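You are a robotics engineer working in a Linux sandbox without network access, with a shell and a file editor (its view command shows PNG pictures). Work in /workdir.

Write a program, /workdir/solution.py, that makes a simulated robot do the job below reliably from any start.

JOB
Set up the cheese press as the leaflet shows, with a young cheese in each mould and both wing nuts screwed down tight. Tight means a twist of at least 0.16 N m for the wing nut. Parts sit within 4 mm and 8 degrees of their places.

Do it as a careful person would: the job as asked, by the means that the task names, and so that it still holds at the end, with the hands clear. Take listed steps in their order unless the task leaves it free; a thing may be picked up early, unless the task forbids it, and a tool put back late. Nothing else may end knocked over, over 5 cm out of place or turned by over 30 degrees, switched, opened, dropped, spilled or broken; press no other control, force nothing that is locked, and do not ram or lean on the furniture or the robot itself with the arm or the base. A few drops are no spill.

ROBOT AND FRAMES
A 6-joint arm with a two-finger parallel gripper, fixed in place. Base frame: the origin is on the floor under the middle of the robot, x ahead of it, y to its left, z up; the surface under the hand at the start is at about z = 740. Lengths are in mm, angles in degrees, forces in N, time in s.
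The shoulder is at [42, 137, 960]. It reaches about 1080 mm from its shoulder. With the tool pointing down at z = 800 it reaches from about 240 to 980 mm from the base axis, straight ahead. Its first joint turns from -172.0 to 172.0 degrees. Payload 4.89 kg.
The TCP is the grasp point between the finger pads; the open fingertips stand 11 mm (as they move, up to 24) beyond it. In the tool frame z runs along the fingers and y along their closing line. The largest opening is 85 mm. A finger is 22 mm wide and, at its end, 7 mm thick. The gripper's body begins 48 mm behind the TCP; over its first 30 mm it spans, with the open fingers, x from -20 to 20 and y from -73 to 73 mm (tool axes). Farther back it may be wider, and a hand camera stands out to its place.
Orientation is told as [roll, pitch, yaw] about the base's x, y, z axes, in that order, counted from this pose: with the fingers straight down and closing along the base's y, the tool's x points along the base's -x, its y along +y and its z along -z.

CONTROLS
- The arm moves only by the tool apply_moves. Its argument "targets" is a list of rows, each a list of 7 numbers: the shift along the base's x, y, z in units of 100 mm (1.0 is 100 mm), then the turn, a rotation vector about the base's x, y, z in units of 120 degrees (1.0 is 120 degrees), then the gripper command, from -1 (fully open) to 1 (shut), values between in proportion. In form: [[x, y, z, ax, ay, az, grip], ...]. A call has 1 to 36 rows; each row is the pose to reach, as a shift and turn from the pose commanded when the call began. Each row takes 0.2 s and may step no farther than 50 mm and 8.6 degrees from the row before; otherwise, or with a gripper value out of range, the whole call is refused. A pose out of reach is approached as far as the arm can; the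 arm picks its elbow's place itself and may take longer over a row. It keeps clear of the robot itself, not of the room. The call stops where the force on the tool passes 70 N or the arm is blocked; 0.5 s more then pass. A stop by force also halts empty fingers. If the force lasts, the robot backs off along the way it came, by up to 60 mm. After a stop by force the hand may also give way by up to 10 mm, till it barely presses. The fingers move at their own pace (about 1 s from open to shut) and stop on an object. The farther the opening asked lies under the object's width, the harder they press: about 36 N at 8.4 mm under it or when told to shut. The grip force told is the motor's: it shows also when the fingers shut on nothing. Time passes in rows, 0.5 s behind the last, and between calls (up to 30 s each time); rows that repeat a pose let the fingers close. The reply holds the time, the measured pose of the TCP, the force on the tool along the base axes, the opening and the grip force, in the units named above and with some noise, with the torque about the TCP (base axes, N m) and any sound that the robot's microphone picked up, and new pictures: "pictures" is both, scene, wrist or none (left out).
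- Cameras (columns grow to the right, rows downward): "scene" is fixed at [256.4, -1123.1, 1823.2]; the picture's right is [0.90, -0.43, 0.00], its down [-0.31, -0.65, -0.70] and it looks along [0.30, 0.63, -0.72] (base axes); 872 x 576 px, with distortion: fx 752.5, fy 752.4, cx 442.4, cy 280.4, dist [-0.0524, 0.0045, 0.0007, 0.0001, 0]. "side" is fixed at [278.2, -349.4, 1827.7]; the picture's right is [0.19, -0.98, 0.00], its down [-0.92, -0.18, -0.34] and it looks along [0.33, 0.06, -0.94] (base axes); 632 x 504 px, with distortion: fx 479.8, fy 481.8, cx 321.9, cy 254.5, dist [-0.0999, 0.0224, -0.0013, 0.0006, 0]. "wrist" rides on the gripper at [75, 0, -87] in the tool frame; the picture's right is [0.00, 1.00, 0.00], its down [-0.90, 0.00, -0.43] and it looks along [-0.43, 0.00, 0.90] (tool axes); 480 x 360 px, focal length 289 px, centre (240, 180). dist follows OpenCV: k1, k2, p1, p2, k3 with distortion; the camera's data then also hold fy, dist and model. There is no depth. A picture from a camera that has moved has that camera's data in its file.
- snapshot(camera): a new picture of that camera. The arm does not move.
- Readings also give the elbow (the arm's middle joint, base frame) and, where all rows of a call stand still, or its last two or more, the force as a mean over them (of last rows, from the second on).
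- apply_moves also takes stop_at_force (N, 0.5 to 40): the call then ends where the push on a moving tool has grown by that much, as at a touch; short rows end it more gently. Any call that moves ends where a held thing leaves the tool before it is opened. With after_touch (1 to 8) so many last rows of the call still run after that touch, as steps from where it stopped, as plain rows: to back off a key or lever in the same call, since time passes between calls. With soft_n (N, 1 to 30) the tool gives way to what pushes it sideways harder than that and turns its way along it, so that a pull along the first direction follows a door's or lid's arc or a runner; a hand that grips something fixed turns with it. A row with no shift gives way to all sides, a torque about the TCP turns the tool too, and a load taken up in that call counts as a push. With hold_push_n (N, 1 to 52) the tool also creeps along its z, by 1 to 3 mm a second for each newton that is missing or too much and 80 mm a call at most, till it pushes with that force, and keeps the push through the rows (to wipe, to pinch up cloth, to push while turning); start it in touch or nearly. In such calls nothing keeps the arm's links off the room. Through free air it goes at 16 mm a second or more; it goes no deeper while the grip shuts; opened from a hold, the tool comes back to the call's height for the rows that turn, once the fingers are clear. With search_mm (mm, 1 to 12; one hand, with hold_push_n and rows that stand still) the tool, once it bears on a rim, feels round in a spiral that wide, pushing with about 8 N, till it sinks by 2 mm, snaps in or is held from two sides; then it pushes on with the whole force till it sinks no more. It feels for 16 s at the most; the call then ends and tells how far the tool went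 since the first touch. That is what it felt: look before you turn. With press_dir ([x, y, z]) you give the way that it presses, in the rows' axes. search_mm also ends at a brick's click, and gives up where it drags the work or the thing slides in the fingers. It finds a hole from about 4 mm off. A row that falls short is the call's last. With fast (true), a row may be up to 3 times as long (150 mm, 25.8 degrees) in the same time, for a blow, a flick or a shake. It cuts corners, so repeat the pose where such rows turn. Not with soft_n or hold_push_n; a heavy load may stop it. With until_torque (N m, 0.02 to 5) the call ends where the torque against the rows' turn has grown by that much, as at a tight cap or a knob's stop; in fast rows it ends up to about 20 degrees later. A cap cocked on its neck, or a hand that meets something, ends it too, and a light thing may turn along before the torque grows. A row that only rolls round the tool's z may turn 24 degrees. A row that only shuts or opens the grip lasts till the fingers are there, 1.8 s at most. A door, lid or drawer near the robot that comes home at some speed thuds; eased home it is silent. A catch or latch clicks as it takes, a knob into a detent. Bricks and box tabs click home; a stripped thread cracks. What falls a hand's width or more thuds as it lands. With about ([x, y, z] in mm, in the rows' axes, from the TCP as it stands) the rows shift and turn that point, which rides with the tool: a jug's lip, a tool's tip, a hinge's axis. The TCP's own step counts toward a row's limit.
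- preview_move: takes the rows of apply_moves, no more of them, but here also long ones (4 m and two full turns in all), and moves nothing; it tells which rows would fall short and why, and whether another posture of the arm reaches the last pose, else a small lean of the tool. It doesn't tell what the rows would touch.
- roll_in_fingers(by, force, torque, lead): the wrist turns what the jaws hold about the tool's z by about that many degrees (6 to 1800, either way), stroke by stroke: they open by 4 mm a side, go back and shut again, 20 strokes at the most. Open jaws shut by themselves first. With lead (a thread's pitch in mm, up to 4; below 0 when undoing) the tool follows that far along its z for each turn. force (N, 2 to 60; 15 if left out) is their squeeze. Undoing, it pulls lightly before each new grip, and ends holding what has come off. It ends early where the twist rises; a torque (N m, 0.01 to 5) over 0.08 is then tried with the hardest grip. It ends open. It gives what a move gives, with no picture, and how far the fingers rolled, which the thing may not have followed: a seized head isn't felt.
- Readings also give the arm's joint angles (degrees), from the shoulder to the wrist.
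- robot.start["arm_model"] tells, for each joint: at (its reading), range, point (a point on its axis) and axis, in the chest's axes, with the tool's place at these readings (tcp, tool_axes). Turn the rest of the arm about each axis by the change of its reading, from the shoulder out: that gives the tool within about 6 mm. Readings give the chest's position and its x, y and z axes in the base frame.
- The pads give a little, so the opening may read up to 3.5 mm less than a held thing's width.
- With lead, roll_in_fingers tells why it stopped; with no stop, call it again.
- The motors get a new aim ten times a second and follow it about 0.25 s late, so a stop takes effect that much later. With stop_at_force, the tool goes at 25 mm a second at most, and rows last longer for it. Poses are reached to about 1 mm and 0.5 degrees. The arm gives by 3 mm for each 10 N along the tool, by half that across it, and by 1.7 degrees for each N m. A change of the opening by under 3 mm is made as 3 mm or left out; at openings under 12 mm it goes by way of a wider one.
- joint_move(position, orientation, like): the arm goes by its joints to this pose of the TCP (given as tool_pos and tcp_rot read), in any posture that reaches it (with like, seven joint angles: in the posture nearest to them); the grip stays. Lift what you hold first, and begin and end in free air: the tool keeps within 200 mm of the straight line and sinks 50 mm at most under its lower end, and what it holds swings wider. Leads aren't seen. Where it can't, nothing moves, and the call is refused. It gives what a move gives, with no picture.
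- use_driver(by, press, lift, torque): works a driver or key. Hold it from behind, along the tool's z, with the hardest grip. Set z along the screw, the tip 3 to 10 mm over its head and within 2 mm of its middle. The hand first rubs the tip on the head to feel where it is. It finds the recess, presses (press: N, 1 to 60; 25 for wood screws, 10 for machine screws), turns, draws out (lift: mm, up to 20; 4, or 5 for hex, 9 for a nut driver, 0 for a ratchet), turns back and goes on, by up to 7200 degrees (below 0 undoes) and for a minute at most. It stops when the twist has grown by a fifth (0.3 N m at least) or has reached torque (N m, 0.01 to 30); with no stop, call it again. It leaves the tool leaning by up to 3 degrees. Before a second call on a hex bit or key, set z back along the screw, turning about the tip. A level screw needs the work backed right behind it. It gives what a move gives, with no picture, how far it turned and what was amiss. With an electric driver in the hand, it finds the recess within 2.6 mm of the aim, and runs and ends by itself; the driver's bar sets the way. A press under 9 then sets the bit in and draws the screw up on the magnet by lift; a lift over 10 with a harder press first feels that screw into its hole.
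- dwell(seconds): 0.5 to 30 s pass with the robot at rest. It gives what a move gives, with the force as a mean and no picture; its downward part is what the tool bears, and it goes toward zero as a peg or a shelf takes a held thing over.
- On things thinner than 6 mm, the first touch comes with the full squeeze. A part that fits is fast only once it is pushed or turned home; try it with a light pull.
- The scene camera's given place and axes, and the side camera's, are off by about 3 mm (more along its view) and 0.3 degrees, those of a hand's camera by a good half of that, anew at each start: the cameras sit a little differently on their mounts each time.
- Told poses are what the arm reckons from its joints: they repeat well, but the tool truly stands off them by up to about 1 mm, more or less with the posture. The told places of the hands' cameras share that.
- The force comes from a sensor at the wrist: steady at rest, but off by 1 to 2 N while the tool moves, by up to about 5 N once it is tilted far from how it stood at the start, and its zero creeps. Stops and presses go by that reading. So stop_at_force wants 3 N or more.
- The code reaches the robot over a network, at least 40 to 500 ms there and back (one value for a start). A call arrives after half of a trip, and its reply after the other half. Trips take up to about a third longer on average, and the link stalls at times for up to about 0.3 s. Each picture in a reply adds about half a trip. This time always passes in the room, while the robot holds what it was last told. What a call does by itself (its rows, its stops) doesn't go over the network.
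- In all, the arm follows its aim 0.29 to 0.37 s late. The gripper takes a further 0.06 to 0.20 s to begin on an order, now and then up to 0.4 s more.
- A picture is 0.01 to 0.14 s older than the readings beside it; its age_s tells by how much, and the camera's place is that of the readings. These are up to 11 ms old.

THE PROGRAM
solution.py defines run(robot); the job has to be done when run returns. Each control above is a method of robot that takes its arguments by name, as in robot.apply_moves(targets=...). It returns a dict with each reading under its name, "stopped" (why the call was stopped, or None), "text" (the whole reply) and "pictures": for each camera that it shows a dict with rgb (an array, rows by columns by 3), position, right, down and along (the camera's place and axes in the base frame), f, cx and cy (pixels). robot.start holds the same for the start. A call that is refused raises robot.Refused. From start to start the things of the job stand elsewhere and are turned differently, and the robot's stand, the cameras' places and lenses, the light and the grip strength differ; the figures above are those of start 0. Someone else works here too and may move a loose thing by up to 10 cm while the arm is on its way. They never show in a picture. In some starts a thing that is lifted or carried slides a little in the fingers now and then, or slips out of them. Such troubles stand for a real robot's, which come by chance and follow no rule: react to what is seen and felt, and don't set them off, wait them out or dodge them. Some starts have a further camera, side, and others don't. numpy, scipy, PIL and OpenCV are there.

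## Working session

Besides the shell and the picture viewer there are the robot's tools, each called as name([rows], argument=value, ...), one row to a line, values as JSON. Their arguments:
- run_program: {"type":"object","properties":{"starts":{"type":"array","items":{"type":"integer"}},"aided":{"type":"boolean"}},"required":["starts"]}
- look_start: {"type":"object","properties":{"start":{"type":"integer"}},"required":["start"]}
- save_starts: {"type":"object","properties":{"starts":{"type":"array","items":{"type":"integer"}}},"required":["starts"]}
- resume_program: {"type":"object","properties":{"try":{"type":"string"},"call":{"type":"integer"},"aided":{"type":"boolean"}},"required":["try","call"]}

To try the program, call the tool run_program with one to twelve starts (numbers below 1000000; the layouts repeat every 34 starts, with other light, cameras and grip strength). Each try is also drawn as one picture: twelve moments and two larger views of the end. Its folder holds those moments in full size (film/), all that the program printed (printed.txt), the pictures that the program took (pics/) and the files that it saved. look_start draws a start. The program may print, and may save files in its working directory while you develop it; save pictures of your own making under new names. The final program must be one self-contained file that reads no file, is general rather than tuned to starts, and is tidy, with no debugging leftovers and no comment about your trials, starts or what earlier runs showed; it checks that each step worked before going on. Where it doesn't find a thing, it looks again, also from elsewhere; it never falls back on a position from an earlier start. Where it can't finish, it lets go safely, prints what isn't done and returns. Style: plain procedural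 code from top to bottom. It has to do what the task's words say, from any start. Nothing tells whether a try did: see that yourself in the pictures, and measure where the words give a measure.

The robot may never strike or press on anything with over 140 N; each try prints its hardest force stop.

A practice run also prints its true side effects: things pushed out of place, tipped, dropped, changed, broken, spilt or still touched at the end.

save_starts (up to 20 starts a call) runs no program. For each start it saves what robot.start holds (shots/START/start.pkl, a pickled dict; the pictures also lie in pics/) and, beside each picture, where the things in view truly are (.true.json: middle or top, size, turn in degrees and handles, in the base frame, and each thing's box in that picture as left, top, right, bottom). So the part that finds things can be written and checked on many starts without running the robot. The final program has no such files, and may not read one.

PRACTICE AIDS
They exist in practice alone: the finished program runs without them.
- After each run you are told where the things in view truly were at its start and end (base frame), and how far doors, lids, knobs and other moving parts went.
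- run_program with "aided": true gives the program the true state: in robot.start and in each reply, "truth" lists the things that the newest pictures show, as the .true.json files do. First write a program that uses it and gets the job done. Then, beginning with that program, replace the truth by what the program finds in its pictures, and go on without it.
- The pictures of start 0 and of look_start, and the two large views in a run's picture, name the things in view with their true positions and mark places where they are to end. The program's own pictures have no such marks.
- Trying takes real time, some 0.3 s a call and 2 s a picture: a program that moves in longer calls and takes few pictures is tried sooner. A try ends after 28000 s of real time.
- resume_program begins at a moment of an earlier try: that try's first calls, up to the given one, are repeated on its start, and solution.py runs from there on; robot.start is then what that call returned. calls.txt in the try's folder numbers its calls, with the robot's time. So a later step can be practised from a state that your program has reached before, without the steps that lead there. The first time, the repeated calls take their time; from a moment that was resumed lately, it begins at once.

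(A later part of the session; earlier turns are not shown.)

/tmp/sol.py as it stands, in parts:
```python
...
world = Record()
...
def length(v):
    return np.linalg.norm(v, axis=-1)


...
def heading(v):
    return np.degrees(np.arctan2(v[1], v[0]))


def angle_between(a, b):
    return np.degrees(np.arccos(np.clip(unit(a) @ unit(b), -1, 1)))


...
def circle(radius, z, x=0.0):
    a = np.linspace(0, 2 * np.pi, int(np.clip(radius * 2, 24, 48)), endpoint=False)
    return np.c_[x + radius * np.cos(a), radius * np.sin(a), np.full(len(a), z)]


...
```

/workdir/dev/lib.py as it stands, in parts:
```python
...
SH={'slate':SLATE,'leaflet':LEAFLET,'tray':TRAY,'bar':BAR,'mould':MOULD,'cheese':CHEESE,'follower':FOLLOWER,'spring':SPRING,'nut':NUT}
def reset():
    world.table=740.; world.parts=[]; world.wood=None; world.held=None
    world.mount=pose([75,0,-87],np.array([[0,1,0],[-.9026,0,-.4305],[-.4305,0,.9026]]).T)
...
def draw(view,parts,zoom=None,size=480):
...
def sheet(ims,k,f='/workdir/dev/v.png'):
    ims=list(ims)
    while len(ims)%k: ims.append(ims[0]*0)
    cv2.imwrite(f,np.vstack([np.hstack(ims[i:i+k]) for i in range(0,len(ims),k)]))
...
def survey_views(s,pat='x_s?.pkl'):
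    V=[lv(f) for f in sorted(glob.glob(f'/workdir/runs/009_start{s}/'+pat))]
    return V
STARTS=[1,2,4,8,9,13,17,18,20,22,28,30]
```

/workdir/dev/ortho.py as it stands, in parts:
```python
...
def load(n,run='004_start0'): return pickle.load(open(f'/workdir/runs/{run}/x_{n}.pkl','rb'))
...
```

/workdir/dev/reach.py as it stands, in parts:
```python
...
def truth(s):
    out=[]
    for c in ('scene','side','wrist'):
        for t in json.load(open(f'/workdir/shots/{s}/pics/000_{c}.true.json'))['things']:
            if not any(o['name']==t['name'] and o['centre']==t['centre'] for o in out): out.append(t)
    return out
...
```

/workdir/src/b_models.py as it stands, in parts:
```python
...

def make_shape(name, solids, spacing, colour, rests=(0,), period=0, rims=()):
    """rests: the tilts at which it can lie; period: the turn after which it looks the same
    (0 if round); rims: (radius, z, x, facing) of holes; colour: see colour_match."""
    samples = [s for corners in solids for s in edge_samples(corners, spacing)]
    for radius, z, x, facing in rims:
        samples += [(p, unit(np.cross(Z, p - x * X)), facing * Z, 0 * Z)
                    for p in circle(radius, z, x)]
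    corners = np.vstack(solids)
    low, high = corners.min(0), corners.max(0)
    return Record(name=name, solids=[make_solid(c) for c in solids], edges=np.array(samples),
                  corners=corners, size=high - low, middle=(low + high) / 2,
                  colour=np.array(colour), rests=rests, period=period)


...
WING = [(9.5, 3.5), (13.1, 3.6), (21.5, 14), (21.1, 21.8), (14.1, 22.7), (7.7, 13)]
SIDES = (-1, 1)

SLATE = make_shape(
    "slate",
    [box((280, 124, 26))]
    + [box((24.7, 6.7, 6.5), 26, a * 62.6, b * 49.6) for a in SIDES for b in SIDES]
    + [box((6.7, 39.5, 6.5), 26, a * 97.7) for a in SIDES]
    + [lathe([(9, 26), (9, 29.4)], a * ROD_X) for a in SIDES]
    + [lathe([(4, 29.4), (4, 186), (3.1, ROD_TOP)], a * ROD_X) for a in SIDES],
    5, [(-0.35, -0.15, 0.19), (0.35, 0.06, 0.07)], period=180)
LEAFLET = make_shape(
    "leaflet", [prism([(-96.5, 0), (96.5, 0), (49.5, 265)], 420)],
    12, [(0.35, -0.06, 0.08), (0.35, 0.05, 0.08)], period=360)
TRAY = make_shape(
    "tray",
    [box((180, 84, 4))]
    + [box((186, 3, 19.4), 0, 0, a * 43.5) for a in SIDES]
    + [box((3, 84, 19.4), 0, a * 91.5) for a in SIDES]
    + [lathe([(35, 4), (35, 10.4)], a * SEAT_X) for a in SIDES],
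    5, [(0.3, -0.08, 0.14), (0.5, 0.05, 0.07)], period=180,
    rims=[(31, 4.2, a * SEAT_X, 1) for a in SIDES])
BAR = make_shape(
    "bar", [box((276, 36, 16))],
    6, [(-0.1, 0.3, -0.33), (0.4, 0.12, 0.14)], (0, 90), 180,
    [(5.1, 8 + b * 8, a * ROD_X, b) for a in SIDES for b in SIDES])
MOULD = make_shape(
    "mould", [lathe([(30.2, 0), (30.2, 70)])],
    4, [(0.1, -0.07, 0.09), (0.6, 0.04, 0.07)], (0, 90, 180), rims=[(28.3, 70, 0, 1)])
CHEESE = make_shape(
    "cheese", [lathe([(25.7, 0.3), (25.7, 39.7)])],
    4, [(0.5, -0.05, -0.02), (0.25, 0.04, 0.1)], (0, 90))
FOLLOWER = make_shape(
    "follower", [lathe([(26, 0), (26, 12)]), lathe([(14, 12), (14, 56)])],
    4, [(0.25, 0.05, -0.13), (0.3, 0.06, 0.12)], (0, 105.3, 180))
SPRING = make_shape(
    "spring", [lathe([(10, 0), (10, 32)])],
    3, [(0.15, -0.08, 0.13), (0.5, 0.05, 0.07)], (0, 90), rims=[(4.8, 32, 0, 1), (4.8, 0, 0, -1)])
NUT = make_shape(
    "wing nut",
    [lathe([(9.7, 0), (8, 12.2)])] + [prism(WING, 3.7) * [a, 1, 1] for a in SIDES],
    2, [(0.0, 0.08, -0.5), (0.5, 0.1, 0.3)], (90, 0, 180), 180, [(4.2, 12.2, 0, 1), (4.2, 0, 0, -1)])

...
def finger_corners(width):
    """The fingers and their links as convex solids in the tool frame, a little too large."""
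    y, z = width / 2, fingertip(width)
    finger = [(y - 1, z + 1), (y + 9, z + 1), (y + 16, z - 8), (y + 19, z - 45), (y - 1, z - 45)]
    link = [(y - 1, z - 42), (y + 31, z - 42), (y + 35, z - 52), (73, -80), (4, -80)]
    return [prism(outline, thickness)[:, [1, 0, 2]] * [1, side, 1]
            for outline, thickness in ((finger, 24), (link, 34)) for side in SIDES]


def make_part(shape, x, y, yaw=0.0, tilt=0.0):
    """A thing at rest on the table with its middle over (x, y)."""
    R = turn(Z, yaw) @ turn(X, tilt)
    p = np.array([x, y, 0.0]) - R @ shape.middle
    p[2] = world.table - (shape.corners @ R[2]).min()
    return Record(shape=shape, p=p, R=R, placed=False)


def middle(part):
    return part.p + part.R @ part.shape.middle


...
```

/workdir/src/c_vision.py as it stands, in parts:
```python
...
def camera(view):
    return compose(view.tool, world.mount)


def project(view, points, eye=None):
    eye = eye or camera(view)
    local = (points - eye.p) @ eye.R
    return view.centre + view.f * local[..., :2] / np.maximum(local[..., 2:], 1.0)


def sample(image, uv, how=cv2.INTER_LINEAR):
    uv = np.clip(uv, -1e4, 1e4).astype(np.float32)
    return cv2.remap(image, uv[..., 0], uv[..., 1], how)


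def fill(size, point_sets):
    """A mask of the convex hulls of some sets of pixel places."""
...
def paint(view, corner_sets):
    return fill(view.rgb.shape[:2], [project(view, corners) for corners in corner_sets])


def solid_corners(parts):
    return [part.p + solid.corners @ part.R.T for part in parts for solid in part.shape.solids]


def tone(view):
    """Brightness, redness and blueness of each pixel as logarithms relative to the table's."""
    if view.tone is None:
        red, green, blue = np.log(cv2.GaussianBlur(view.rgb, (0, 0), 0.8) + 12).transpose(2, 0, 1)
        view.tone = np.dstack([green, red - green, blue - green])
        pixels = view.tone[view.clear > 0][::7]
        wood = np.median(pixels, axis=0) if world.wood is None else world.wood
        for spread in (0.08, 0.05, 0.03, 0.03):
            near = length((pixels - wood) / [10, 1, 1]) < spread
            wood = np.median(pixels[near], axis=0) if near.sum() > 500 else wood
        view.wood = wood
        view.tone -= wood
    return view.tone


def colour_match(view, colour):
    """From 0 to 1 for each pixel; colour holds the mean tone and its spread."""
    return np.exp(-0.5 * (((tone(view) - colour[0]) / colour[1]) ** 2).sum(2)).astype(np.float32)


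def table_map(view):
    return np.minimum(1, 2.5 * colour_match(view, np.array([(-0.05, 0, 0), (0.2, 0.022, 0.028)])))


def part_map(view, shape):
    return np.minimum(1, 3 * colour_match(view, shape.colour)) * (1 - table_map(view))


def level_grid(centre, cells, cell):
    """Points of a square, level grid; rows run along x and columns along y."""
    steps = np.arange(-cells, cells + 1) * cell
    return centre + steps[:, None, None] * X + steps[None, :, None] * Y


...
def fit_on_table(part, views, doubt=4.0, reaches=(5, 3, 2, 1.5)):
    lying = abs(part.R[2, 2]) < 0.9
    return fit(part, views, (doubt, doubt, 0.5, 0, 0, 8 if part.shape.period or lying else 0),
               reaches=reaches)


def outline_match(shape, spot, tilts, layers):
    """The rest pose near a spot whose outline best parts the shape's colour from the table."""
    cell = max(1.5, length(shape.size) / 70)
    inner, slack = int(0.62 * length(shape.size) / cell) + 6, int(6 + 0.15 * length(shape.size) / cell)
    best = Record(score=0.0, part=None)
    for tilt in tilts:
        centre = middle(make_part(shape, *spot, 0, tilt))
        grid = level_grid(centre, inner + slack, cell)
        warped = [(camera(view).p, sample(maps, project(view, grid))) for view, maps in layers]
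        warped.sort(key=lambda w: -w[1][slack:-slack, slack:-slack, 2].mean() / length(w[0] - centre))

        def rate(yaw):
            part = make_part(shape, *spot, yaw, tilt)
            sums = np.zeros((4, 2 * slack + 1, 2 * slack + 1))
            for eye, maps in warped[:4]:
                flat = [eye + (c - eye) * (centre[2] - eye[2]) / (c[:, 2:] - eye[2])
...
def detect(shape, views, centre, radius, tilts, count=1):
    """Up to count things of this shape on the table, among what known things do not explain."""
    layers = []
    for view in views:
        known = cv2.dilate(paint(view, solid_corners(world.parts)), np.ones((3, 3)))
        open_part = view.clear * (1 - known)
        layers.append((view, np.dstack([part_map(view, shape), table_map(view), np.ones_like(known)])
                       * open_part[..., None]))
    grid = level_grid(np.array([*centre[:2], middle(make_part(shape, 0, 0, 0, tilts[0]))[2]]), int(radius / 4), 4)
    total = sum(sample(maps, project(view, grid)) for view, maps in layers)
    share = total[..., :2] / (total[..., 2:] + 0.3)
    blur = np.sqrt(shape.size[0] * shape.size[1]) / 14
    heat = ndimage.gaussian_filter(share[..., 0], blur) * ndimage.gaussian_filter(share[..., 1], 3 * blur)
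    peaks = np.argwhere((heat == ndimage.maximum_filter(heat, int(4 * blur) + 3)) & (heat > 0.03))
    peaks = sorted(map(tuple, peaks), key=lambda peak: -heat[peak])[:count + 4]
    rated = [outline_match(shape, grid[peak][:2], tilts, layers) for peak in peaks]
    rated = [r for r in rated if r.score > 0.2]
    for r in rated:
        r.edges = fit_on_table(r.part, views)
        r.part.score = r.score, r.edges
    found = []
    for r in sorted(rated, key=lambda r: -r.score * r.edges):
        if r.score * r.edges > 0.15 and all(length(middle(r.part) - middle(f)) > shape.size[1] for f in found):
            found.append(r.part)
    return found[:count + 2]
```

View /workdir/dev/v.png

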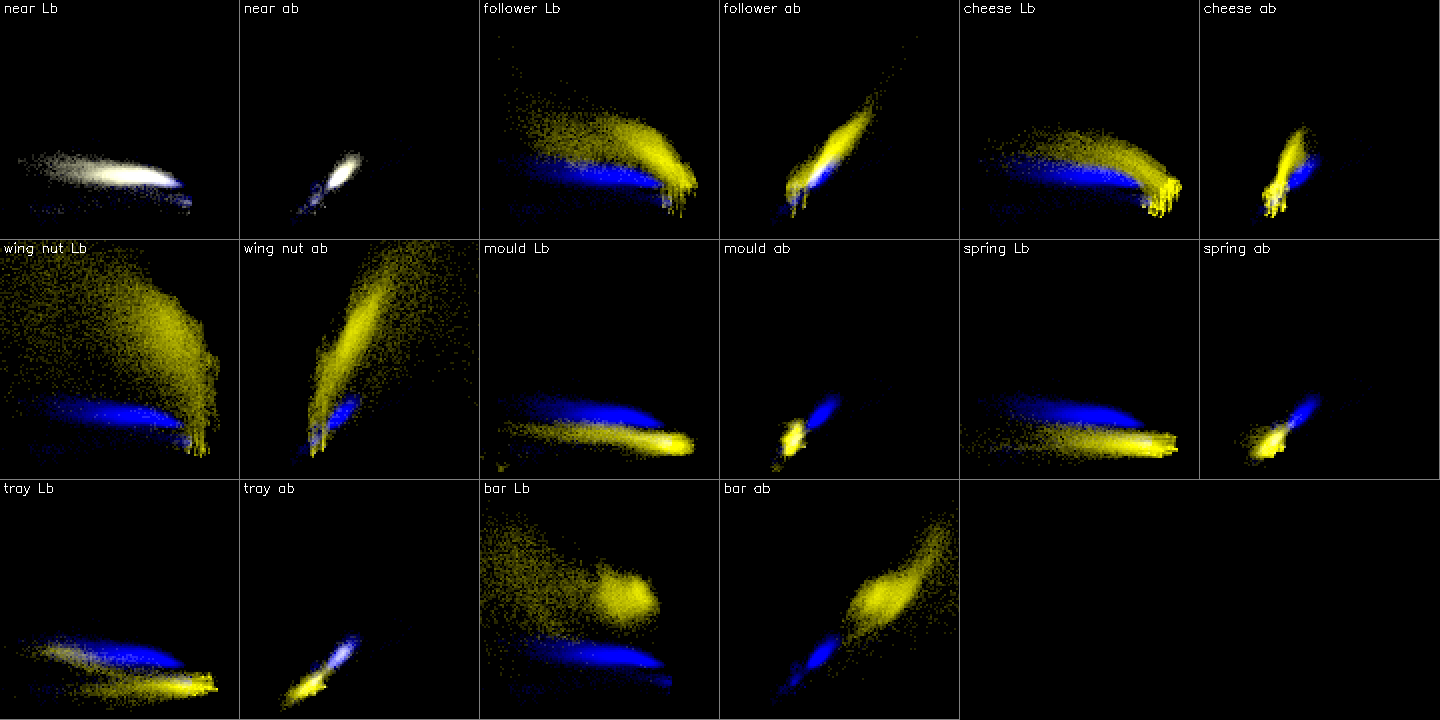

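```bash
cd /workdir/dev; cat > t4.py <<'E'
import pickle,numpy as np,cv2
np.set_printoptions(precision=3,suppress=True)
D=pickle.load(open('colours.pkl','rb'))
for n,v in D.items():
    L,a,b=v.T; F=np.c_[L,-b+np.interp(L,[-.7,-.1,.15,.5],[-.035,-.012,.01,.08]),a+.55*b]
    print(f'{n:9s}',*[np.percentile(F[:,i],[1,5,25,50,75,95,99]).round(3 if i else 2) for i in range(3)])
E
python3 t4.py
```

```text
slate     [-1.36 -1.02 -0.53 -0.43 -0.34  0.07  0.4 ] [-0.281 -0.242 -0.219 -0.205 -0.187 -0.097 -0.036] [-0.063 -0.052 -0.041 -0.033 -0.023  0.003  0.024]
tray      [-1.01 -0.8  -0.01  0.23  0.37  0.5   0.57] [-0.204 -0.17  -0.123 -0.096 -0.064 -0.006  0.02 ] [-0.045 -0.03  -0.016 -0.008  0.001  0.019  0.034]
mould     [-0.95 -0.55 -0.01  0.24  0.35  0.45  0.5 ] [-0.151 -0.128 -0.102 -0.085 -0.067 -0.04  -0.022] [-0.052 -0.041 -0.024 -0.012 -0.003  0.01   0.02 ]
cheese    [-0.66 -0.32  0.18  0.39  0.5   0.56  0.59] [-0.119 -0.085  0.001  0.047  0.086  0.15   0.19 ] [-0.117 -0.099 -0.067 -0.046 -0.022  0.026  0.04 ]
follower  [-0.88 -0.59  0.02  0.2   0.32  0.47  0.53] [-0.052  0.035  0.093  0.134  0.179  0.248  0.288] [-0.073 -0.059 -0.038 -0.027 -0.016  0.003  0.021]
spring    [-0.77 -0.4   0.01  0.21  0.34  0.49  0.56] [-0.184 -0.158 -0.125 -0.103 -0.081 -0.047 -0.012] [-0.051 -0.032 -0.016 -0.008  0.001  0.021  0.035]
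bar       [-1.74 -1.3  -0.35 -0.15 -0.01  0.09  0.15] [0.105 0.195 0.27  0.312 0.354 0.454 0.581] [-0.041 -0.018  0.019  0.054  0.088  0.121  0.245]
wing nut  [-1.56 -1.05 -0.15  0.09  0.27  0.45  0.53] [-0.097  0.012  0.311  0.428  0.522  0.688  0.844] [-0.291 -0.245 -0.199 -0.168 -0.125  0.005  0.042]
near      [-0.85 -0.6  -0.36 -0.21 -0.09  0.05  0.13] [-0.046 -0.026 -0.008  0.004  0.017  0.037  0.054] [-0.019 -0.011 -0.003  0.002  0.008  0.016  0.023]
table     [-0.46 -0.28 -0.1  -0.02  0.06  0.14  0.21] [-0.07  -0.022 -0.009 -0.001  0.008  0.024  0.035] [-0.018 -0.011 -0.004  0.     0.004  0.012  0.018]
```

```bash
cd /workdir; python3 - <<'E'
import re
s=open('src/b_models.py').read()
s=s.replace("[(-0.35, -0.15, 0.19), (0.35, 0.06, 0.07)]","((-1.4, 0.0), (-0.34, -0.13), (-0.08, 0.02))")
s=s.replace("[(0.35, -0.06, 0.08), (0.35, 0.05, 0.08)]","((0.0, 1.0), (-0.2, 0.03), (-0.06, 0.04))")
for c in("[(0.3, -0.08, 0.14), (0.5, 0.05, 0.07)]","[(0.1, -0.07, 0.09), (0.6, 0.04, 0.07)]","[(0.15, -0.08, 0.13), (0.5, 0.05, 0.07)]"): s=s.replace(c,"GREY")
s=s.replace("[(-0.1, 0.3, -0.33), (0.4, 0.12, 0.14)]","((-1.6, 0.3), (0.17, 0.6), (-0.03, 0.2))")
s=s.replace("[(0.5, -0.05, -0.02), (0.25, 0.04, 0.1)]","((-0.3, 1.0), (-0.12, 0.2), (-0.13, 0.04))")
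s=s.replace("[(0.25, 0.05, -0.13), (0.3, 0.06, 0.12)]","((-0.7, 0.8), (0.04, 0.3), (-0.08, 0.02))")
s=s.replace("[(0.0, 0.08, -0.5), (0.5, 0.1, 0.3)]","((-1.4, 0.8), (0.17, 1.1), (-0.35, -0.06))")
s=s.replace("SIDES = (-1, 1)\n","SIDES = (-1, 1)\nWOOD = ((-1.0, 0.27), (-0.04, 0.055), (-0.028, 0.028))\nGREY = ((-0.9, 1.0), (-0.21, -0.02), (-0.06, 0.04))\n")
s=s.replace("colour: see colour_match","colour: limits of its tone")
s=s.replace("(y + 9, z + 1), (y + 16, z - 8), (y + 19, z - 45)","(y + 8, z + 1), (y + 12, z - 10), (y + 15, z - 45)")
open('src/b_models.py','w').write(s)
s=open('src/c_vision.py').read()
a=s.index('def tone('); b=s.index('def level_grid')
s=s[:a]+'''def tone(view):
    """Brightness, yellowness and redness of each pixel, as logarithms relative to the table."""
    if view.tone is None:
        red, green, blue = np.log(cv2.GaussianBlur(view.rgb, (0, 0), 0.8) + 12).transpose(2, 0, 1)
        raw = np.dstack([green, green - blue, red - green + 0.55 * (blue - green)])
        pixels = raw[view.clear > 0][::7]
        view.wood = np.median(pixels, axis=0) if world.wood is None else world.wood
        for spread in (0.08, 0.05, 0.03, 0.03):
            near = length((pixels - view.wood) / [10, 1, 1]) < spread
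            if near.sum() > 500:
                view.wood = np.median(pixels[near], axis=0)
        view.tone = raw - view.wood
        view.tone[..., 1] += np.interp(view.tone[..., 0], [-0.7, -0.1, 0.15, 0.5], [-0.035, -0.012, 0.01, 0.08])
    return view.tone


def colour_map(view, limits):
    """1 where a pixel's tone lies within the limits, 0 where it does not, with soft borders."""
    low, high = np.transpose(limits)
    depth = np.minimum(tone(view) - low, high - tone(view)) / [0.15, 0.025, 0.015]
    return np.clip(depth.min(2) + 0.5, 0, 1).astype(np.float32)


'''+s[b:]
s=s.replace("""        layers.append((view, np.dstack([part_map(view, shape), table_map(view), np.ones_like(known)])
                       * open_part[..., None]))""","""        wood = colour_map(view, WOOD)
        maps = np.dstack([colour_map(view, shape.colour) * (1 - wood), wood, np.ones_like(wood)])
        layers.append((view, maps * open_part[..., None]))""")
s=s.replace("        centre = middle(make_part(shape, *spot, 0, tilt))\n","        centre = np.array([*spot, level])\n")
s=s.replace("def outline_match(shape, spot, tilts, layers):","def outline_match(shape, spot, level, tilts, layers):")
s=s.replace("    grid = level_grid(np.array([*centre[:2], middle(make_part(shape, 0, 0, 0, tilts[0]))[2]]), int(radius / 4), 4)","    level = world.table + min(shape.size[2] / 2, 25)\n    grid = level_grid(np.array([*centre[:2], level]), int(radius / 4), 4)")
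s=s.replace("grid[peak][:2], tilts","grid[peak][:2], level, tilts")
open('src/c_vision.py','w').write(s)
E
cd dev; cat >> lib.py <<'E'
def fitted(s):
    P,m=pickle.load(open(f'/workdir/dev/fit{s}.pkl','rb')); return [Record(shape=[x for x in SH.values() if x.name==n][0],p=p,R=R,placed=False) for n,p,R in P],m
E
cat > t1.py <<'E'
from lib import *
for s in map(int,sys.argv[1:]):
    reset(); V=survey_views(s); T,m=fitted(s)
    for v in V: tone(v)
    world.wood=np.median([v.wood for v in V],0)
    for v in V: v.tone=None
    out=f'start {s}'; t=time.time()
    for sh,n in((SLATE,1),(LEAFLET,1),(TRAY,1),(BAR,1),(MOULD,2),(CHEESE,2),(FOLLOWER,2),(SPRING,2),(NUT,2)):
        F=detect(sh,V,np.array([700,100]),800,sh.rests[:1],n); out+=f' |{sh.name[:4]}'+(' MISS' if len(F)<n else '')
        for i,p in enumerate(F):
            q=min([q for q in T if q.shape is sh] or [p],key=lambda q:length(middle(q)-middle(p)))
            d=length(middle(p)-middle(q)); out+=f' {"+" if i>=n else ""}{p.score[0]*100:.0f}/{p.score[1]*100:.0f}'+(f' d={d:.0f}' if d>4 and i<n else '')
            if sh is LEAFLET: out+=f' {p.p[:2].round()} {heading(p.R[:,0]):.0f}'
            elif sh.period and i<n and angle_between(p.R[:,2],q.R[:,2])+abs((heading(p.R[:,0])-heading(q.R[:,0])+90)%180-90)>5: out+=' YAW'
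        world.parts+=F[:n]
        if sh is SLATE and F: world.mount=m
    print(out,f'{time.time()-t:.0f}s',flush=True)
sheet([draw(v,world.parts) for v in V[2:]],2)
E
python3 t1.py 1 2 4 8 9 13 & python3 t1.py 17 18 20 22 28 30; wait
```

```text
start 1 |slat 53/83 |leaf 38/44 [1046.  -45.] 174 |tray 76/74 +52/30 |bar 52/71 d=26 +49/69 |moul 67/87 61/82 |chee 74/88 63/82 +67/50 +47/44 |foll 74/91 62/90 |spri 75/86 73/84 |wing 58/84 48/88 12s
start 17 |slat 65/72 |leaf 47/71 [1038. -104.] -176 |tray 82/76 |bar 68/93 |moul 67/83 62/82 |chee 76/85 63/81 +49/43 +47/43 |foll 74/83 74/81 |spri 73/79 60/79 |wing 56/88 47/82 14s
start 2 |slat 56/83 |leaf 44/86 [946. -63.] 5 |tray 81/69 |bar 62/75 d=18 |moul 73/82 71/81 |chee 71/89 68/84 +64/51 +55/51 |foll 75/89 73/83 |spri 74/87 71/85 |wing 57/86 52/87 12s
start 18 |slat 52/86 d=5 |leaf 42/51 [974.  74.] -6 |tray 83/76 |bar 50/68 d=27 |moul 72/89 69/89 |chee 78/87 76/86 +64/60 +53/49 |foll 70/93 71/91 |spri 81/87 75/90 +56/45 |wing 57/83 53/85 11s
start 20 |slat 68/77 |leaf 36/84 d=4 [888. -14.] -1 |tray 72/79 |bar 51/97 |moul 63/80 65/76 |chee 59/85 59/77 +56/50 +46/43 |foll 63/86 45/85 |spri 75/90 72/85 |wing 50/90 50/88 9s
start 4 |slat 67/87 |leaf MISS |tray 82/72 |bar 68/98 |moul 73/78 66/79 |chee 69/81 64/85 +67/53 +47/47 |foll 62/88 54/90 |spri 78/85 74/87 |wing 55/87 38/88 11s
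start 22 |slat 58/75 |leaf MISS |tray 82/71 +50/32 |bar 46/75 d=26 |moul 64/84 64/80 |chee 75/84 73/76 +60/45 +46/41 |foll 71/85 58/88 |spri 74/78 71/82 |wing 42/87 44/82 11s
start 8 |slat 50/85 |leaf MISS |tray 80/75 |bar 49/70 d=26 +50/67 |moul 67/84 67/83 |chee 70/84 65/79 +63/59 +55/56 |foll 70/91 69/92 |spri 71/85 70/86 +34/45 |wing 57/81 47/87 11s
start 28 |slat 70/87 |leaf 45/85 [904. -40.] -2 |tray 76/75 |bar 74/96 |moul 76/85 72/89 |chee 74/86 75/84 +53/47 +48/44 |foll 77/92 71/88 |spri 75/88 78/83 |wing 58/86 56/85 8s
start 9 |slat 65/79 |leaf 52/87 [979. -62.] -1 |tray 66/76 |bar 61/69 d=26 |moul 70/86 59/84 |chee 71/82 70/79 +58/48 +55/45 |foll 79/90 73/92 |spri 70/94 62/77 |wing 55/84 58/80 10s
start 30 |slat 48/78 d=7 |leaf 39/90 [1064.  -29.] -1 |tray 82/70 +53/46 |bar 39/68 d=27 +31/65 |moul 72/83 56/85 |chee 67/90 67/81 +59/51 +41/44 |foll 56/91 57/88 |spri 80/87 77/81 |wing 51/87 41/85 12s
start 13 |slat 58/86 |leaf 41/46 [1028.   35.] 170 |tray 60/75 +57/41 +54/43 |bar 54/73 d=18 |moul 68/89 66/89 |chee 80/86 77/87 +50/51 +52/49 |foll 77/90 71/92 |spri 60/89 67/72 |wing 59/91 55/85 10s
```

```bash
cd /workdir; python3 - <<'E'
s=open('src/c_vision.py').read()
a=s.index('def outline_match('); b=len(s)
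s=s[:a]+'''def outline_match(shape, spot, tilt, layers):
    """The rest pose near a spot whose outline best parts the shape's colour from the table."""
    cell = max(1.5, length(shape.size) / 70)
    inner, slack = int(0.62 * length(shape.size) / cell) + 6, int(6 + 0.2 * length(shape.size) / cell)
    grid = level_grid(spot, inner + slack, cell)
    warped = [(camera(view).p, cv2.split(sample(maps, project(view, grid)))) for view, maps in layers]
    warped.sort(key=lambda w: -w[1][2][2 * slack:-2 * slack, 2 * slack:-2 * slack].mean() / length(w[0] - spot))

    def rate(yaw):
        part = make_part(shape, *spot[:2], yaw, tilt)
        sums = np.zeros((4, 2 * slack + 1, 2 * slack + 1))
        for eye, (own, wood, shown) in warped[:4]:
            flat = [eye + (c - eye) * (spot[2] - eye[2]) / (c[:, 2:] - eye[2]) for c in solid_corners([part])]
            inside = fill((2 * inner + 1,) * 2, [(f - spot)[:, 1::-1] / cell + inner for f in flat])
            around = cv2.dilate(inside, np.ones((9, 9))) - inside
            for total, image, mask in zip(sums, (own, shown, wood, shown), (inside, inside, around, around)):
                total += cv2.matchTemplate(image, mask, cv2.TM_CCORR) / max(mask.sum(), 1)
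        score = sums[0] / (sums[1] + 0.15) * sums[2] / (sums[3] + 0.15)
        part.p[:2] += (np.array(np.unravel_index(score.argmax(), score.shape)) - slack) * cell
        return Record(score=score.max(), part=part, yaw=yaw)

    yaws = np.arange(0, 360, 15) if tilt % 180 else shape.yaws
    best = max(map(rate, yaws), key=lambda r: r.score)
    for step in (7, 3.5, 1.5) if len(yaws) > 1 else ():
        best = max([best, rate(best.yaw - step), rate(best.yaw + step)], key=lambda r: r.score)
    best.settled = abs(middle(best.part) - spot)[:2].max() < 0.5 * slack * cell
    return best


def detect(shape, views, centre, radius, tilts, count=1):
    """Up to count things of this shape on the table, among what known things do not explain."""
    layers = []
    for view in views:
        unexplained = view.clear * (1 - cv2.dilate(paint(view, solid_corners(world.parts)), np.ones((3, 3))))
        wood = colour_map(view, WOOD)
        maps = np.dstack([colour_map(view, shape.colour) * (1 - wood), wood, np.ones_like(wood)])
        layers.append((view, maps * unexplained[..., None]))
    level = world.table + min(shape.size[2] / 2, 25)
    grid = level_grid(np.array([*centre[:2], level]), int(radius / 4), 4)
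    total = sum(sample(maps, project(view, grid)) for view, maps in layers)
    own, wood = (total[..., k] / (total[..., 2] + 0.3) for k in (0, 1))
    blur = np.sqrt(shape.size[0] * shape.size[1]) / 14
    heat = ndimage.gaussian_filter(own, blur) * np.minimum(1, 4 * ndimage.gaussian_filter(wood, 2 * blur))
    peaks = np.argwhere((heat == ndimage.maximum_filter(heat, int(4 * blur) + 3)) & (heat > 0.06))
    rated = []
    for peak, tilt in product(sorted(map(tuple, peaks), key=lambda peak: -heat[peak])[:count + 3], tilts):
        match = outline_match(shape, grid[peak], tilt, layers)
        for _ in range(2):
            if match.score > 0.15 and not match.settled:
                match = outline_match(shape, np.array([*middle(match.part)[:2], level]), tilt, layers)
        if match.score > 0.25:
            match.edges = fit_on_table(match.part, views)
            match.part.score = match.score, match.edges
            rated.append(match)
    found = []
    for match in sorted(rated, key=lambda r: -r.score * r.edges ** 2):
        if match.edges > 0.55 and all(length(middle(match.part) - middle(f)) > shape.size[1] for f in found):
            found.append(match.part)
    return found[:count + 2]


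'''
s=s.replace("8 if part.shape.period or lying else 0","8 if lying or not part.shape.round else 0")
open('src/c_vision.py','w').write(s)
s=open('src/b_models.py').read()
s=s.replace("rests=(0,), period=0, rims=()","rests=(0,), yaws=(0,), rims=()")
s=s.replace('''rests: the tilts at which it can lie; period: the turn after which it looks the same
    (0 if round); rims: (radius, z, x, facing) of holes; colour: limits of its tone."""''','''colour: limits of its tone; rests: the tilts at which it can lie; yaws: the turns in
    which to look for it upright; rims: (radius, z, x, facing) of its holes."""''')
s=s.replace("rests=rests, period=period)","rests=rests, yaws=yaws, round=len(yaws) == 1)")
s=s.replace("period=180","yaws=HALF_TURN").replace("period=360","yaws=range(-45, 46, 15)").replace("(0, 90), 180,","(0, 90), HALF_TURN,").replace("(90, 0, 180), 180, ","(90, 0, 180), HALF_TURN,\n    ")
s=s.replace("SIDES = (-1, 1)\n","SIDES = (-1, 1)\nHALF_TURN = range(0, 180, 15)\n")
open('src/b_models.py','w').write(s)
E
cd dev; sed -i 's/sh.period/not sh.round/; s/(CHEESE,2),(FOLLOWER,2)/(FOLLOWER,2),(CHEESE,2)/' t1.py; python3 t1.py 1 2 4 8 9 13 & python3 t1.py 17 18 20 22 28 30; wait; python3 - <<'E'
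from lib import *
for s in STARTS: print(s,[(t['centre'],t['yaw'],t['size']) for t in truth(s) if 'leaf' in t['name']],end=' ')
E
```

```text
start 1 |slat 54/83 |leaf MISS |tray 75/74 |bar 63/96 |moul 67/87 61/82 |foll 74/91 62/90 |chee 74/88 63/82 |spri 75/86 73/84 |wing 58/84 48/88 9s
start 17 |slat 67/72 |leaf 47/86 [1038. -105.] 4 |tray 82/75 |bar 68/93 |moul 68/83 64/82 |foll 74/83 74/81 |chee 76/85 63/81 |spri 73/79 62/79 |wing 56/88 47/82 10s
start 2 |slat 61/83 |leaf 44/86 [946. -63.] 5 |tray 82/70 |bar 73/97 |moul 74/82 71/81 |foll 75/89 73/83 |chee 70/89 67/83 |spri 74/87 71/85 |wing 57/86 52/87 10s
start 18 |slat 53/86 d=5 |leaf 45/91 [984.  83.] -1 |tray 83/76 |bar 61/96 |moul 73/89 70/89 |foll 70/93 71/91 |chee 79/87 76/86 |spri 81/87 75/90 |wing 57/83 53/85 11s
start 4 |slat 70/87 |leaf MISS |tray 82/72 |bar 68/98 |moul 74/78 65/79 |foll 62/88 54/90 |chee MISS |spri 78/85 74/87 |wing 55/87 38/88 10s
start 20 |slat 70/77 |leaf 37/84 d=4 [888. -14.] -1 |tray 72/79 |bar 52/97 |moul 63/80 65/76 |foll 63/86 45/86 |chee 59/85 60/77 |spri 75/90 72/85 |wing 50/90 50/88 10s
start 8 |slat 52/85 |leaf MISS |tray 80/75 |bar 58/97 |moul 67/84 68/83 |foll 69/92 70/91 |chee 70/84 64/80 |spri 71/85 70/86 |wing 57/81 47/87 12s
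start 22 |slat 58/75 |leaf MISS |tray 83/71 |bar 55/95 |moul 65/84 64/80 |foll 71/85 59/88 |chee 75/84 73/76 |spri 71/82 75/79 |wing 42/87 44/82 14s
start 9 |slat 66/79 |leaf 52/87 [979. -62.] -1 |tray 64/76 |bar 74/95 |moul 70/86 61/84 |foll 79/90 72/92 |chee 71/82 70/79 |spri 70/94 63/76 |wing 55/84 58/80 12s
start 28 |slat 69/87 |leaf MISS |tray 75/75 |bar 75/96 |moul 72/89 76/85 |foll 78/92 71/88 |chee 74/86 75/84 |spri 75/88 78/83 |wing 58/86 56/85 10s
start 13 |slat 59/86 |leaf 40/88 [1042.   52.] 1 |tray 60/75 |bar 71/98 |moul 67/89 68/89 |foll 77/90 72/92 |chee 80/86 76/87 |spri MISS |wing 59/91 55/85 11s
start 30 |slat 50/78 d=7 |leaf 37/90 [1064.  -29.] -1 |tray 82/70 |bar 48/96 |moul 73/83 59/85 |foll 58/91 57/88 |chee 67/90 67/81 |spri 80/87 77/81 |wing 51/87 41/85 11s
1 [] 2 [] 4 [([930.0, -75.0, 873.0], -89.0, [420.0, 193.0, 265.0])] 8 [] 9 [] 13 [] 17 [] 18 [] 20 [([887.0, -14.0, 873.0], -91.0, [420.0, 193.0, 265.0])] 22 [] 28 [] 30 [] 
```

```bash
cd /workdir/dev; cat > t5.py <<'E'
from lib import *
ims=[]
for s,sh in((1,LEAFLET),(4,LEAFLET),(22,LEAFLET),(13,SPRING)):
    reset(); V=survey_views(s); T,world.mount=fitted(s)
    for v in V: tone(v)
    world.wood=np.median([v.wood for v in V],0)
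    for v in V: v.tone=None
    world.parts=[p for p in T if p.shape is SLATE]
    if sh is SPRING: world.parts=[p for p in T if p.shape is not SPRING]+[make_part(LEAFLET,1042,52,1)]
    o=sol.outline_match; L=[]
    def om(*a):
        r=o(*a); L.append((a[1],r)); print(s,a[1],middle(r.part),round(r.score,2),r.yaw,r.settled); return r
    sol.outline_match=om; detect(sh,V,np.array([700,100]),800,(0,),1 if sh is LEAFLET else 2); sol.outline_match=o
    g=level_grid(np.array([700,100,760.]),200,4)
    tot=sum(sample(np.dstack([colour_map(v,sh.colour)*(1-colour_map(v,WOOD)),colour_map(v,WOOD),v.clear])*v.clear[...,None],project(v,g)) for v in V)
    im=(tot/(tot[...,2:]+.3)*[255,120,60]).astype(np.uint8)[...,::-1].copy()
    for p,r in L: cv2.circle(im,tuple(((p-g[0,0])[1::-1]/4).astype(int).tolist()),4,(255,255,255),1)
    ims.append(im)
sheet(ims,4)
E
python3 t5.py
```

```text
1 [1016.   64.  765.] [1046.45  -12.11  872.5 ] 0.36 -3.5 False
1 [1046.45  -12.11  765.  ] [1054.06   56.39  872.5 ] 0.35 -8 True
1 [520. 292. 765.] [520.   322.45 872.5 ] 0.14 -13.5 True
4 [904.  12. 765.] [858.33 -86.95 872.5 ] 0.35 33.5 False
4 [858.33 -86.95 765.  ] [888.78  12.   872.5 ] 0.34 -41.5 False
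4 [888.78  12.   765.  ] [858.33 -86.95 872.5 ] 0.35 28.5 False
4 [432. 272. 765.] [294.99 363.34 872.5 ] 0.16 1.5 False
4 [294.99 363.34 765.  ] [416.78 211.11 872.5 ] 0.19 -3.5 False
4 [416.78 211.11 765.  ] [279.77 363.34 872.5 ] 0.19 57.0 False
22 [1040.  156.  765.] [1062.83   64.66  872.5 ] 0.34 -18.5 False
22 [1062.83   64.66  765.  ] [1062.83   64.66  872.5 ] 0.37 13.5 True
22 [1044. -176.  765.] [1089.67  -23.77  872.5 ] 0.32 2.0 False
22 [1089.67  -23.77  765.  ] [1059.22   67.56  872.5 ] 0.36 13.5 False
22 [1059.22   67.56  765.  ] [1059.22   67.56  872.5 ] 0.37 13.5 True
22 [584. 260. 765.] [698.17 138.22 872.5 ] 0.17 46.5 False
22 [698.17 138.22 765.  ] [850.4  176.27 872.5 ] 0.16 15 False
22 [850.4  176.27 765.  ] [1002.63   46.88  872.5 ] 0.32 -3.5 False
13 [324.  52. 756.] [325.5  58.  756. ] 0.32 0 True
13 [328. 304. 756.] [325. 316. 756.] 0.32 0 False
13 [325. 316. 756.] [325. 316. 756.] 0.32 0 True
13 [328. 256. 756.] [326.5 271.  756. ] 0.29 0 False
13 [326.5 271.  756. ] [326.5 287.5 756. ] 0.29 0 False
13 [326.5 287.5 756. ] [325. 304. 756.] 0.31 0 False
13 [324. 348. 756.] [325.5 343.5 756. ] 0.3 0 True
13 [324.  24. 756.] [325.5  25.5 756. ] 0.31 0 True
```

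View /workdir/dev/v.png

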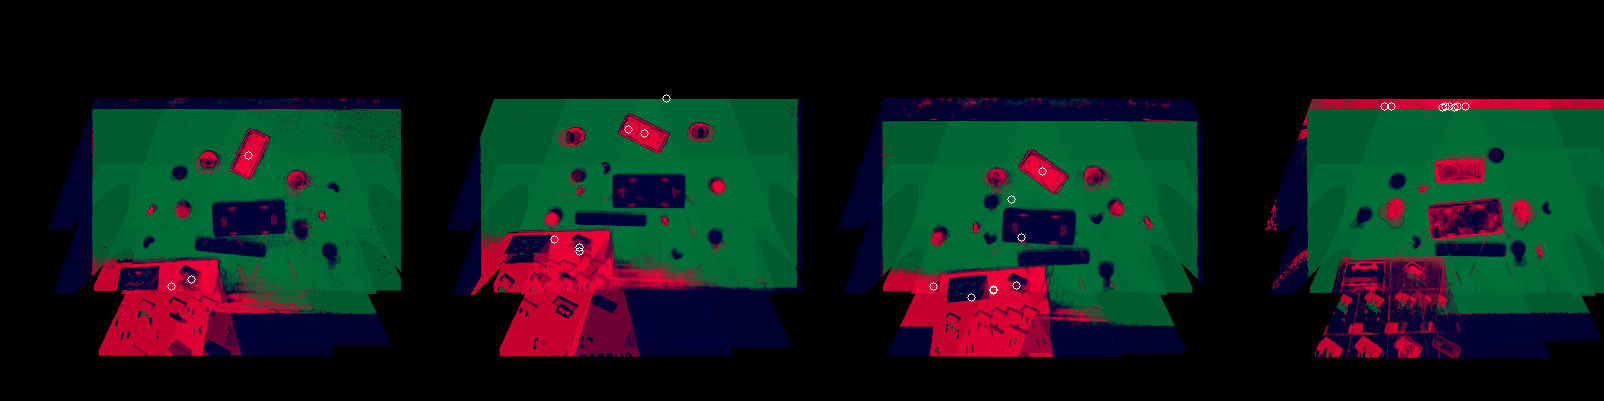

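```bash
cd /workdir; python3 - <<'E'
s=open('src/c_vision.py').read()
a=s.index('def tone('); b=s.index('def level_grid')
s=s[:a]+'''def within(tones, limits):
    """1 where a tone lies within the limits, 0 where it does not, with soft borders."""
    low, high = np.transpose(limits)
    depth = np.minimum(tones - low, high - tones) / [0.15, 0.025, 0.015]
    return np.clip(depth.min(2) + 0.5, 0, 1).astype(np.float32)


def tone(view):
    """Brightness, yellowness and redness of each pixel, as logarithms relative to the table
    round about it. The table's own tone is traced outwards through sheen and shade."""
    if view.tone is None:
        red, green, blue = np.log(cv2.GaussianBlur(view.rgb, (0, 0), 0.8) + 12).transpose(2, 0, 1)
        raw = np.dstack([green, green - blue, red - green + 0.55 * (blue - green)])
        coarse, clear = raw[2::4, 2::4], view.clear[2::4, 2::4]
        pixels = coarse[clear > 0]
        view.wood = np.median(pixels, axis=0) if world.wood is None else world.wood
        for spread in (0.08, 0.05, 0.03, 0.03):
            near = length((pixels - view.wood) / [10, 1, 1]) < spread
            if near.sum() > 200:
                view.wood = np.median(pixels[near], axis=0)
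        coarse, drift = coarse - view.wood, 0
        for _ in range(8):
            weight = (within(coarse - drift, ((-0.2, 0.2), (-0.035, 0.03), (-0.02, 0.02))) * clear)[..., None]
            total = cv2.GaussianBlur(np.dstack([coarse * weight, weight]), (0, 0), 6)
            drift = total[..., :3] / (total[..., 3:] + 0.01)
        view.tone = raw - view.wood - cv2.resize(drift, raw.shape[1::-1])
        view.tone[..., 1] += np.interp(view.tone[..., 0], [-0.7, -0.1, 0.15, 0.5], [-0.035, -0.012, 0.01, 0.08])
    return view.tone


'''+s[b:]
s=s.replace("colour_map(view, WOOD)","within(tone(view), WOOD)").replace("colour_map(view, shape.colour)","within(tone(view), shape.colour)")
open('src/c_vision.py','w').write(s)
E
cd dev; cat > t2.py <<'E'
from lib import *
ims=[]
for s,k in((4,3),(4,5),(22,5),(1,4),(20,3),(8,5)):
    reset(); V=survey_views(s)
    for v in V: tone(v)
    world.wood=np.median([v.wood for v in V],0); v=V[k]; v.tone=None
    w=within(tone(v),WOOD); ims+=[v.rgb[:,:,::-1].astype(np.uint8),(np.dstack([within(tone(v),GREY)*(1-w),w*.5,within(tone(v),CHEESE.colour)*(1-w)])*v.clear[...,None]*255).astype(np.uint8)]
sheet(ims,4)
E
python3 t2.py
```

```text
(no output)
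```

View /workdir/dev/v.png

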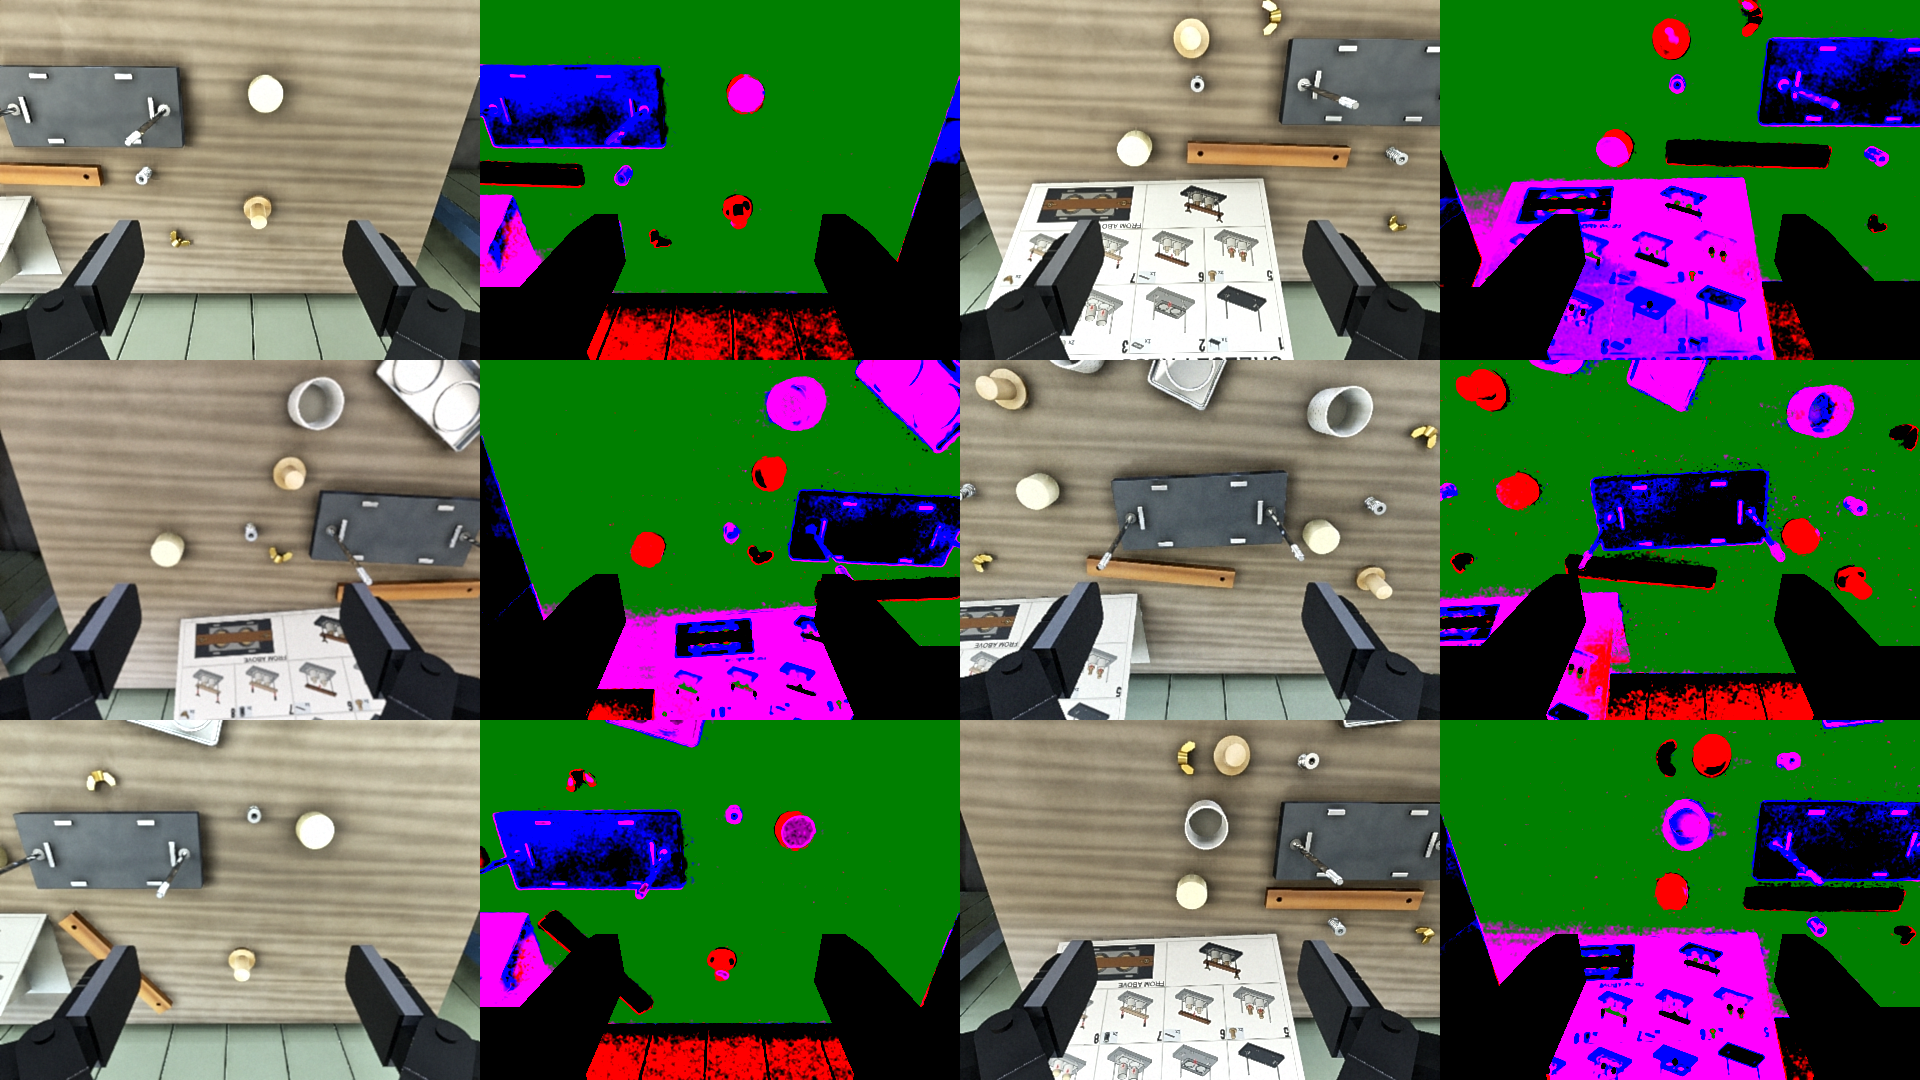

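```bash
cd /workdir; python3 - <<'E'
s=open('src/c_vision.py').read()
s=s.replace("(-0.035, 0.03), (-0.02, 0.02)","(-0.06, 0.03), (-0.02, 0.02)")
s=s.replace("""    heat = ndimage.gaussian_filter(own, blur) * np.minimum(1, 4 * ndimage.gaussian_filter(wood, 2 * blur))
""","""    heat = (ndimage.gaussian_filter(own, blur) - ndimage.gaussian_filter(own, 3 * blur)) \\
        * np.minimum(1, 2 * ndimage.gaussian_filter(wood, 3 * blur))
""").replace("heat > 0.06","heat > 0.03").replace("[:count + 3], tilts","[:count + 4], tilts")
open('src/c_vision.py','w').write(s)
s=open('src/b_models.py').read()
s=s.replace("((0.0, 1.0), (-0.2, 0.03), (-0.06, 0.04))","((0.15, 1.0), (-0.2, 0.03), (-0.06, 0.04))")
open('src/b_models.py','w').write(s)
E
cd dev; python3 t1.py 1 2 4 8 9 13 & python3 t1.py 17 18 20 22 28 30; wait
```

```text
start 1 |slat 56/83 |leaf 40/88 [1057.  -36.] 3 |tray 78/74 |bar 64/96 |moul 66/87 62/82 |foll 72/91 71/90 |chee 75/89 73/82 |spri 72/86 68/84 |wing 59/84 50/88 13s
start 17 |slat 67/72 |leaf MISS |tray 81/76 |bar 69/93 |moul 63/82 59/83 |foll 79/83 76/81 |chee 76/85 67/81 |spri 69/79 59/79 |wing 56/88 51/82 16s
start 2 |slat 63/83 |leaf MISS |tray 81/70 |bar 71/97 |moul 72/82 68/81 |foll 77/89 73/83 |chee 67/89 72/83 |spri 74/87 69/85 |wing 58/87 58/86 12s
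start 18 |slat 53/86 d=5 |leaf 43/91 [985.  83.] -1 |tray 82/76 |bar 62/96 |moul 70/89 64/89 |foll 73/93 70/91 |chee 80/87 78/86 |spri 77/90 80/87 +33/74 +28/79 |wing 58/83 52/85 11s
start 4 |slat 70/87 |leaf 33/86 [931. -74.] 1 |tray 82/72 |bar 68/98 |moul 72/78 66/79 |foll 65/88 53/90 |chee 62/85 62/81 |spri 74/87 75/85 |wing 55/88 39/88 11s
start 20 |slat 70/77 |leaf MISS |tray 73/79 |bar 67/97 |moul 64/80 66/76 |foll 65/86 46/86 |chee 63/85 57/77 |spri 71/90 74/85 |wing 52/90 52/88 13s
start 8 |slat 53/85 |leaf 46/86 [1011.  -74.] 3 |tray 78/75 |bar 58/97 |moul 68/83 64/84 |foll 70/92 69/91 |chee 74/84 72/80 |spri 74/85 73/86 +33/60 |wing 57/81 49/87 14s
start 22 |slat 61/75 |leaf MISS |tray 84/71 |bar 61/95 |moul 67/84 65/80 |foll 72/85 64/88 |chee 77/84 77/76 |spri 66/82 69/80 |wing 49/87 54/82 13s
start 9 |slat 63/79 |leaf MISS |tray 66/76 |bar 73/95 |moul 66/86 61/84 |foll 80/90 74/91 |chee 72/82 76/79 |spri 68/94 62/76 +27/62 |wing 57/84 58/80 14s
start 28 |slat 72/87 |leaf MISS |tray 76/75 |bar 75/96 |moul 70/89 75/84 |foll 79/92 75/88 |chee 75/86 76/84 |spri 75/88 78/83 |wing 60/86 58/85 12s
start 13 |slat 60/86 |leaf MISS |tray 57/74 |bar 69/98 |moul 68/89 60/89 |foll 76/92 78/90 |chee 81/86 79/87 |spri 57/89 71/72 +31/67 |wing 60/91 57/85 12s
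start 30 |slat 51/78 d=7 |leaf 38/90 [1064.  -29.] -1 |tray 83/70 |bar 51/96 |moul 70/83 56/85 |foll 62/91 56/88 |chee 78/81 57/90 |spri 79/87 78/81 |wing 54/86 41/85 13s
```

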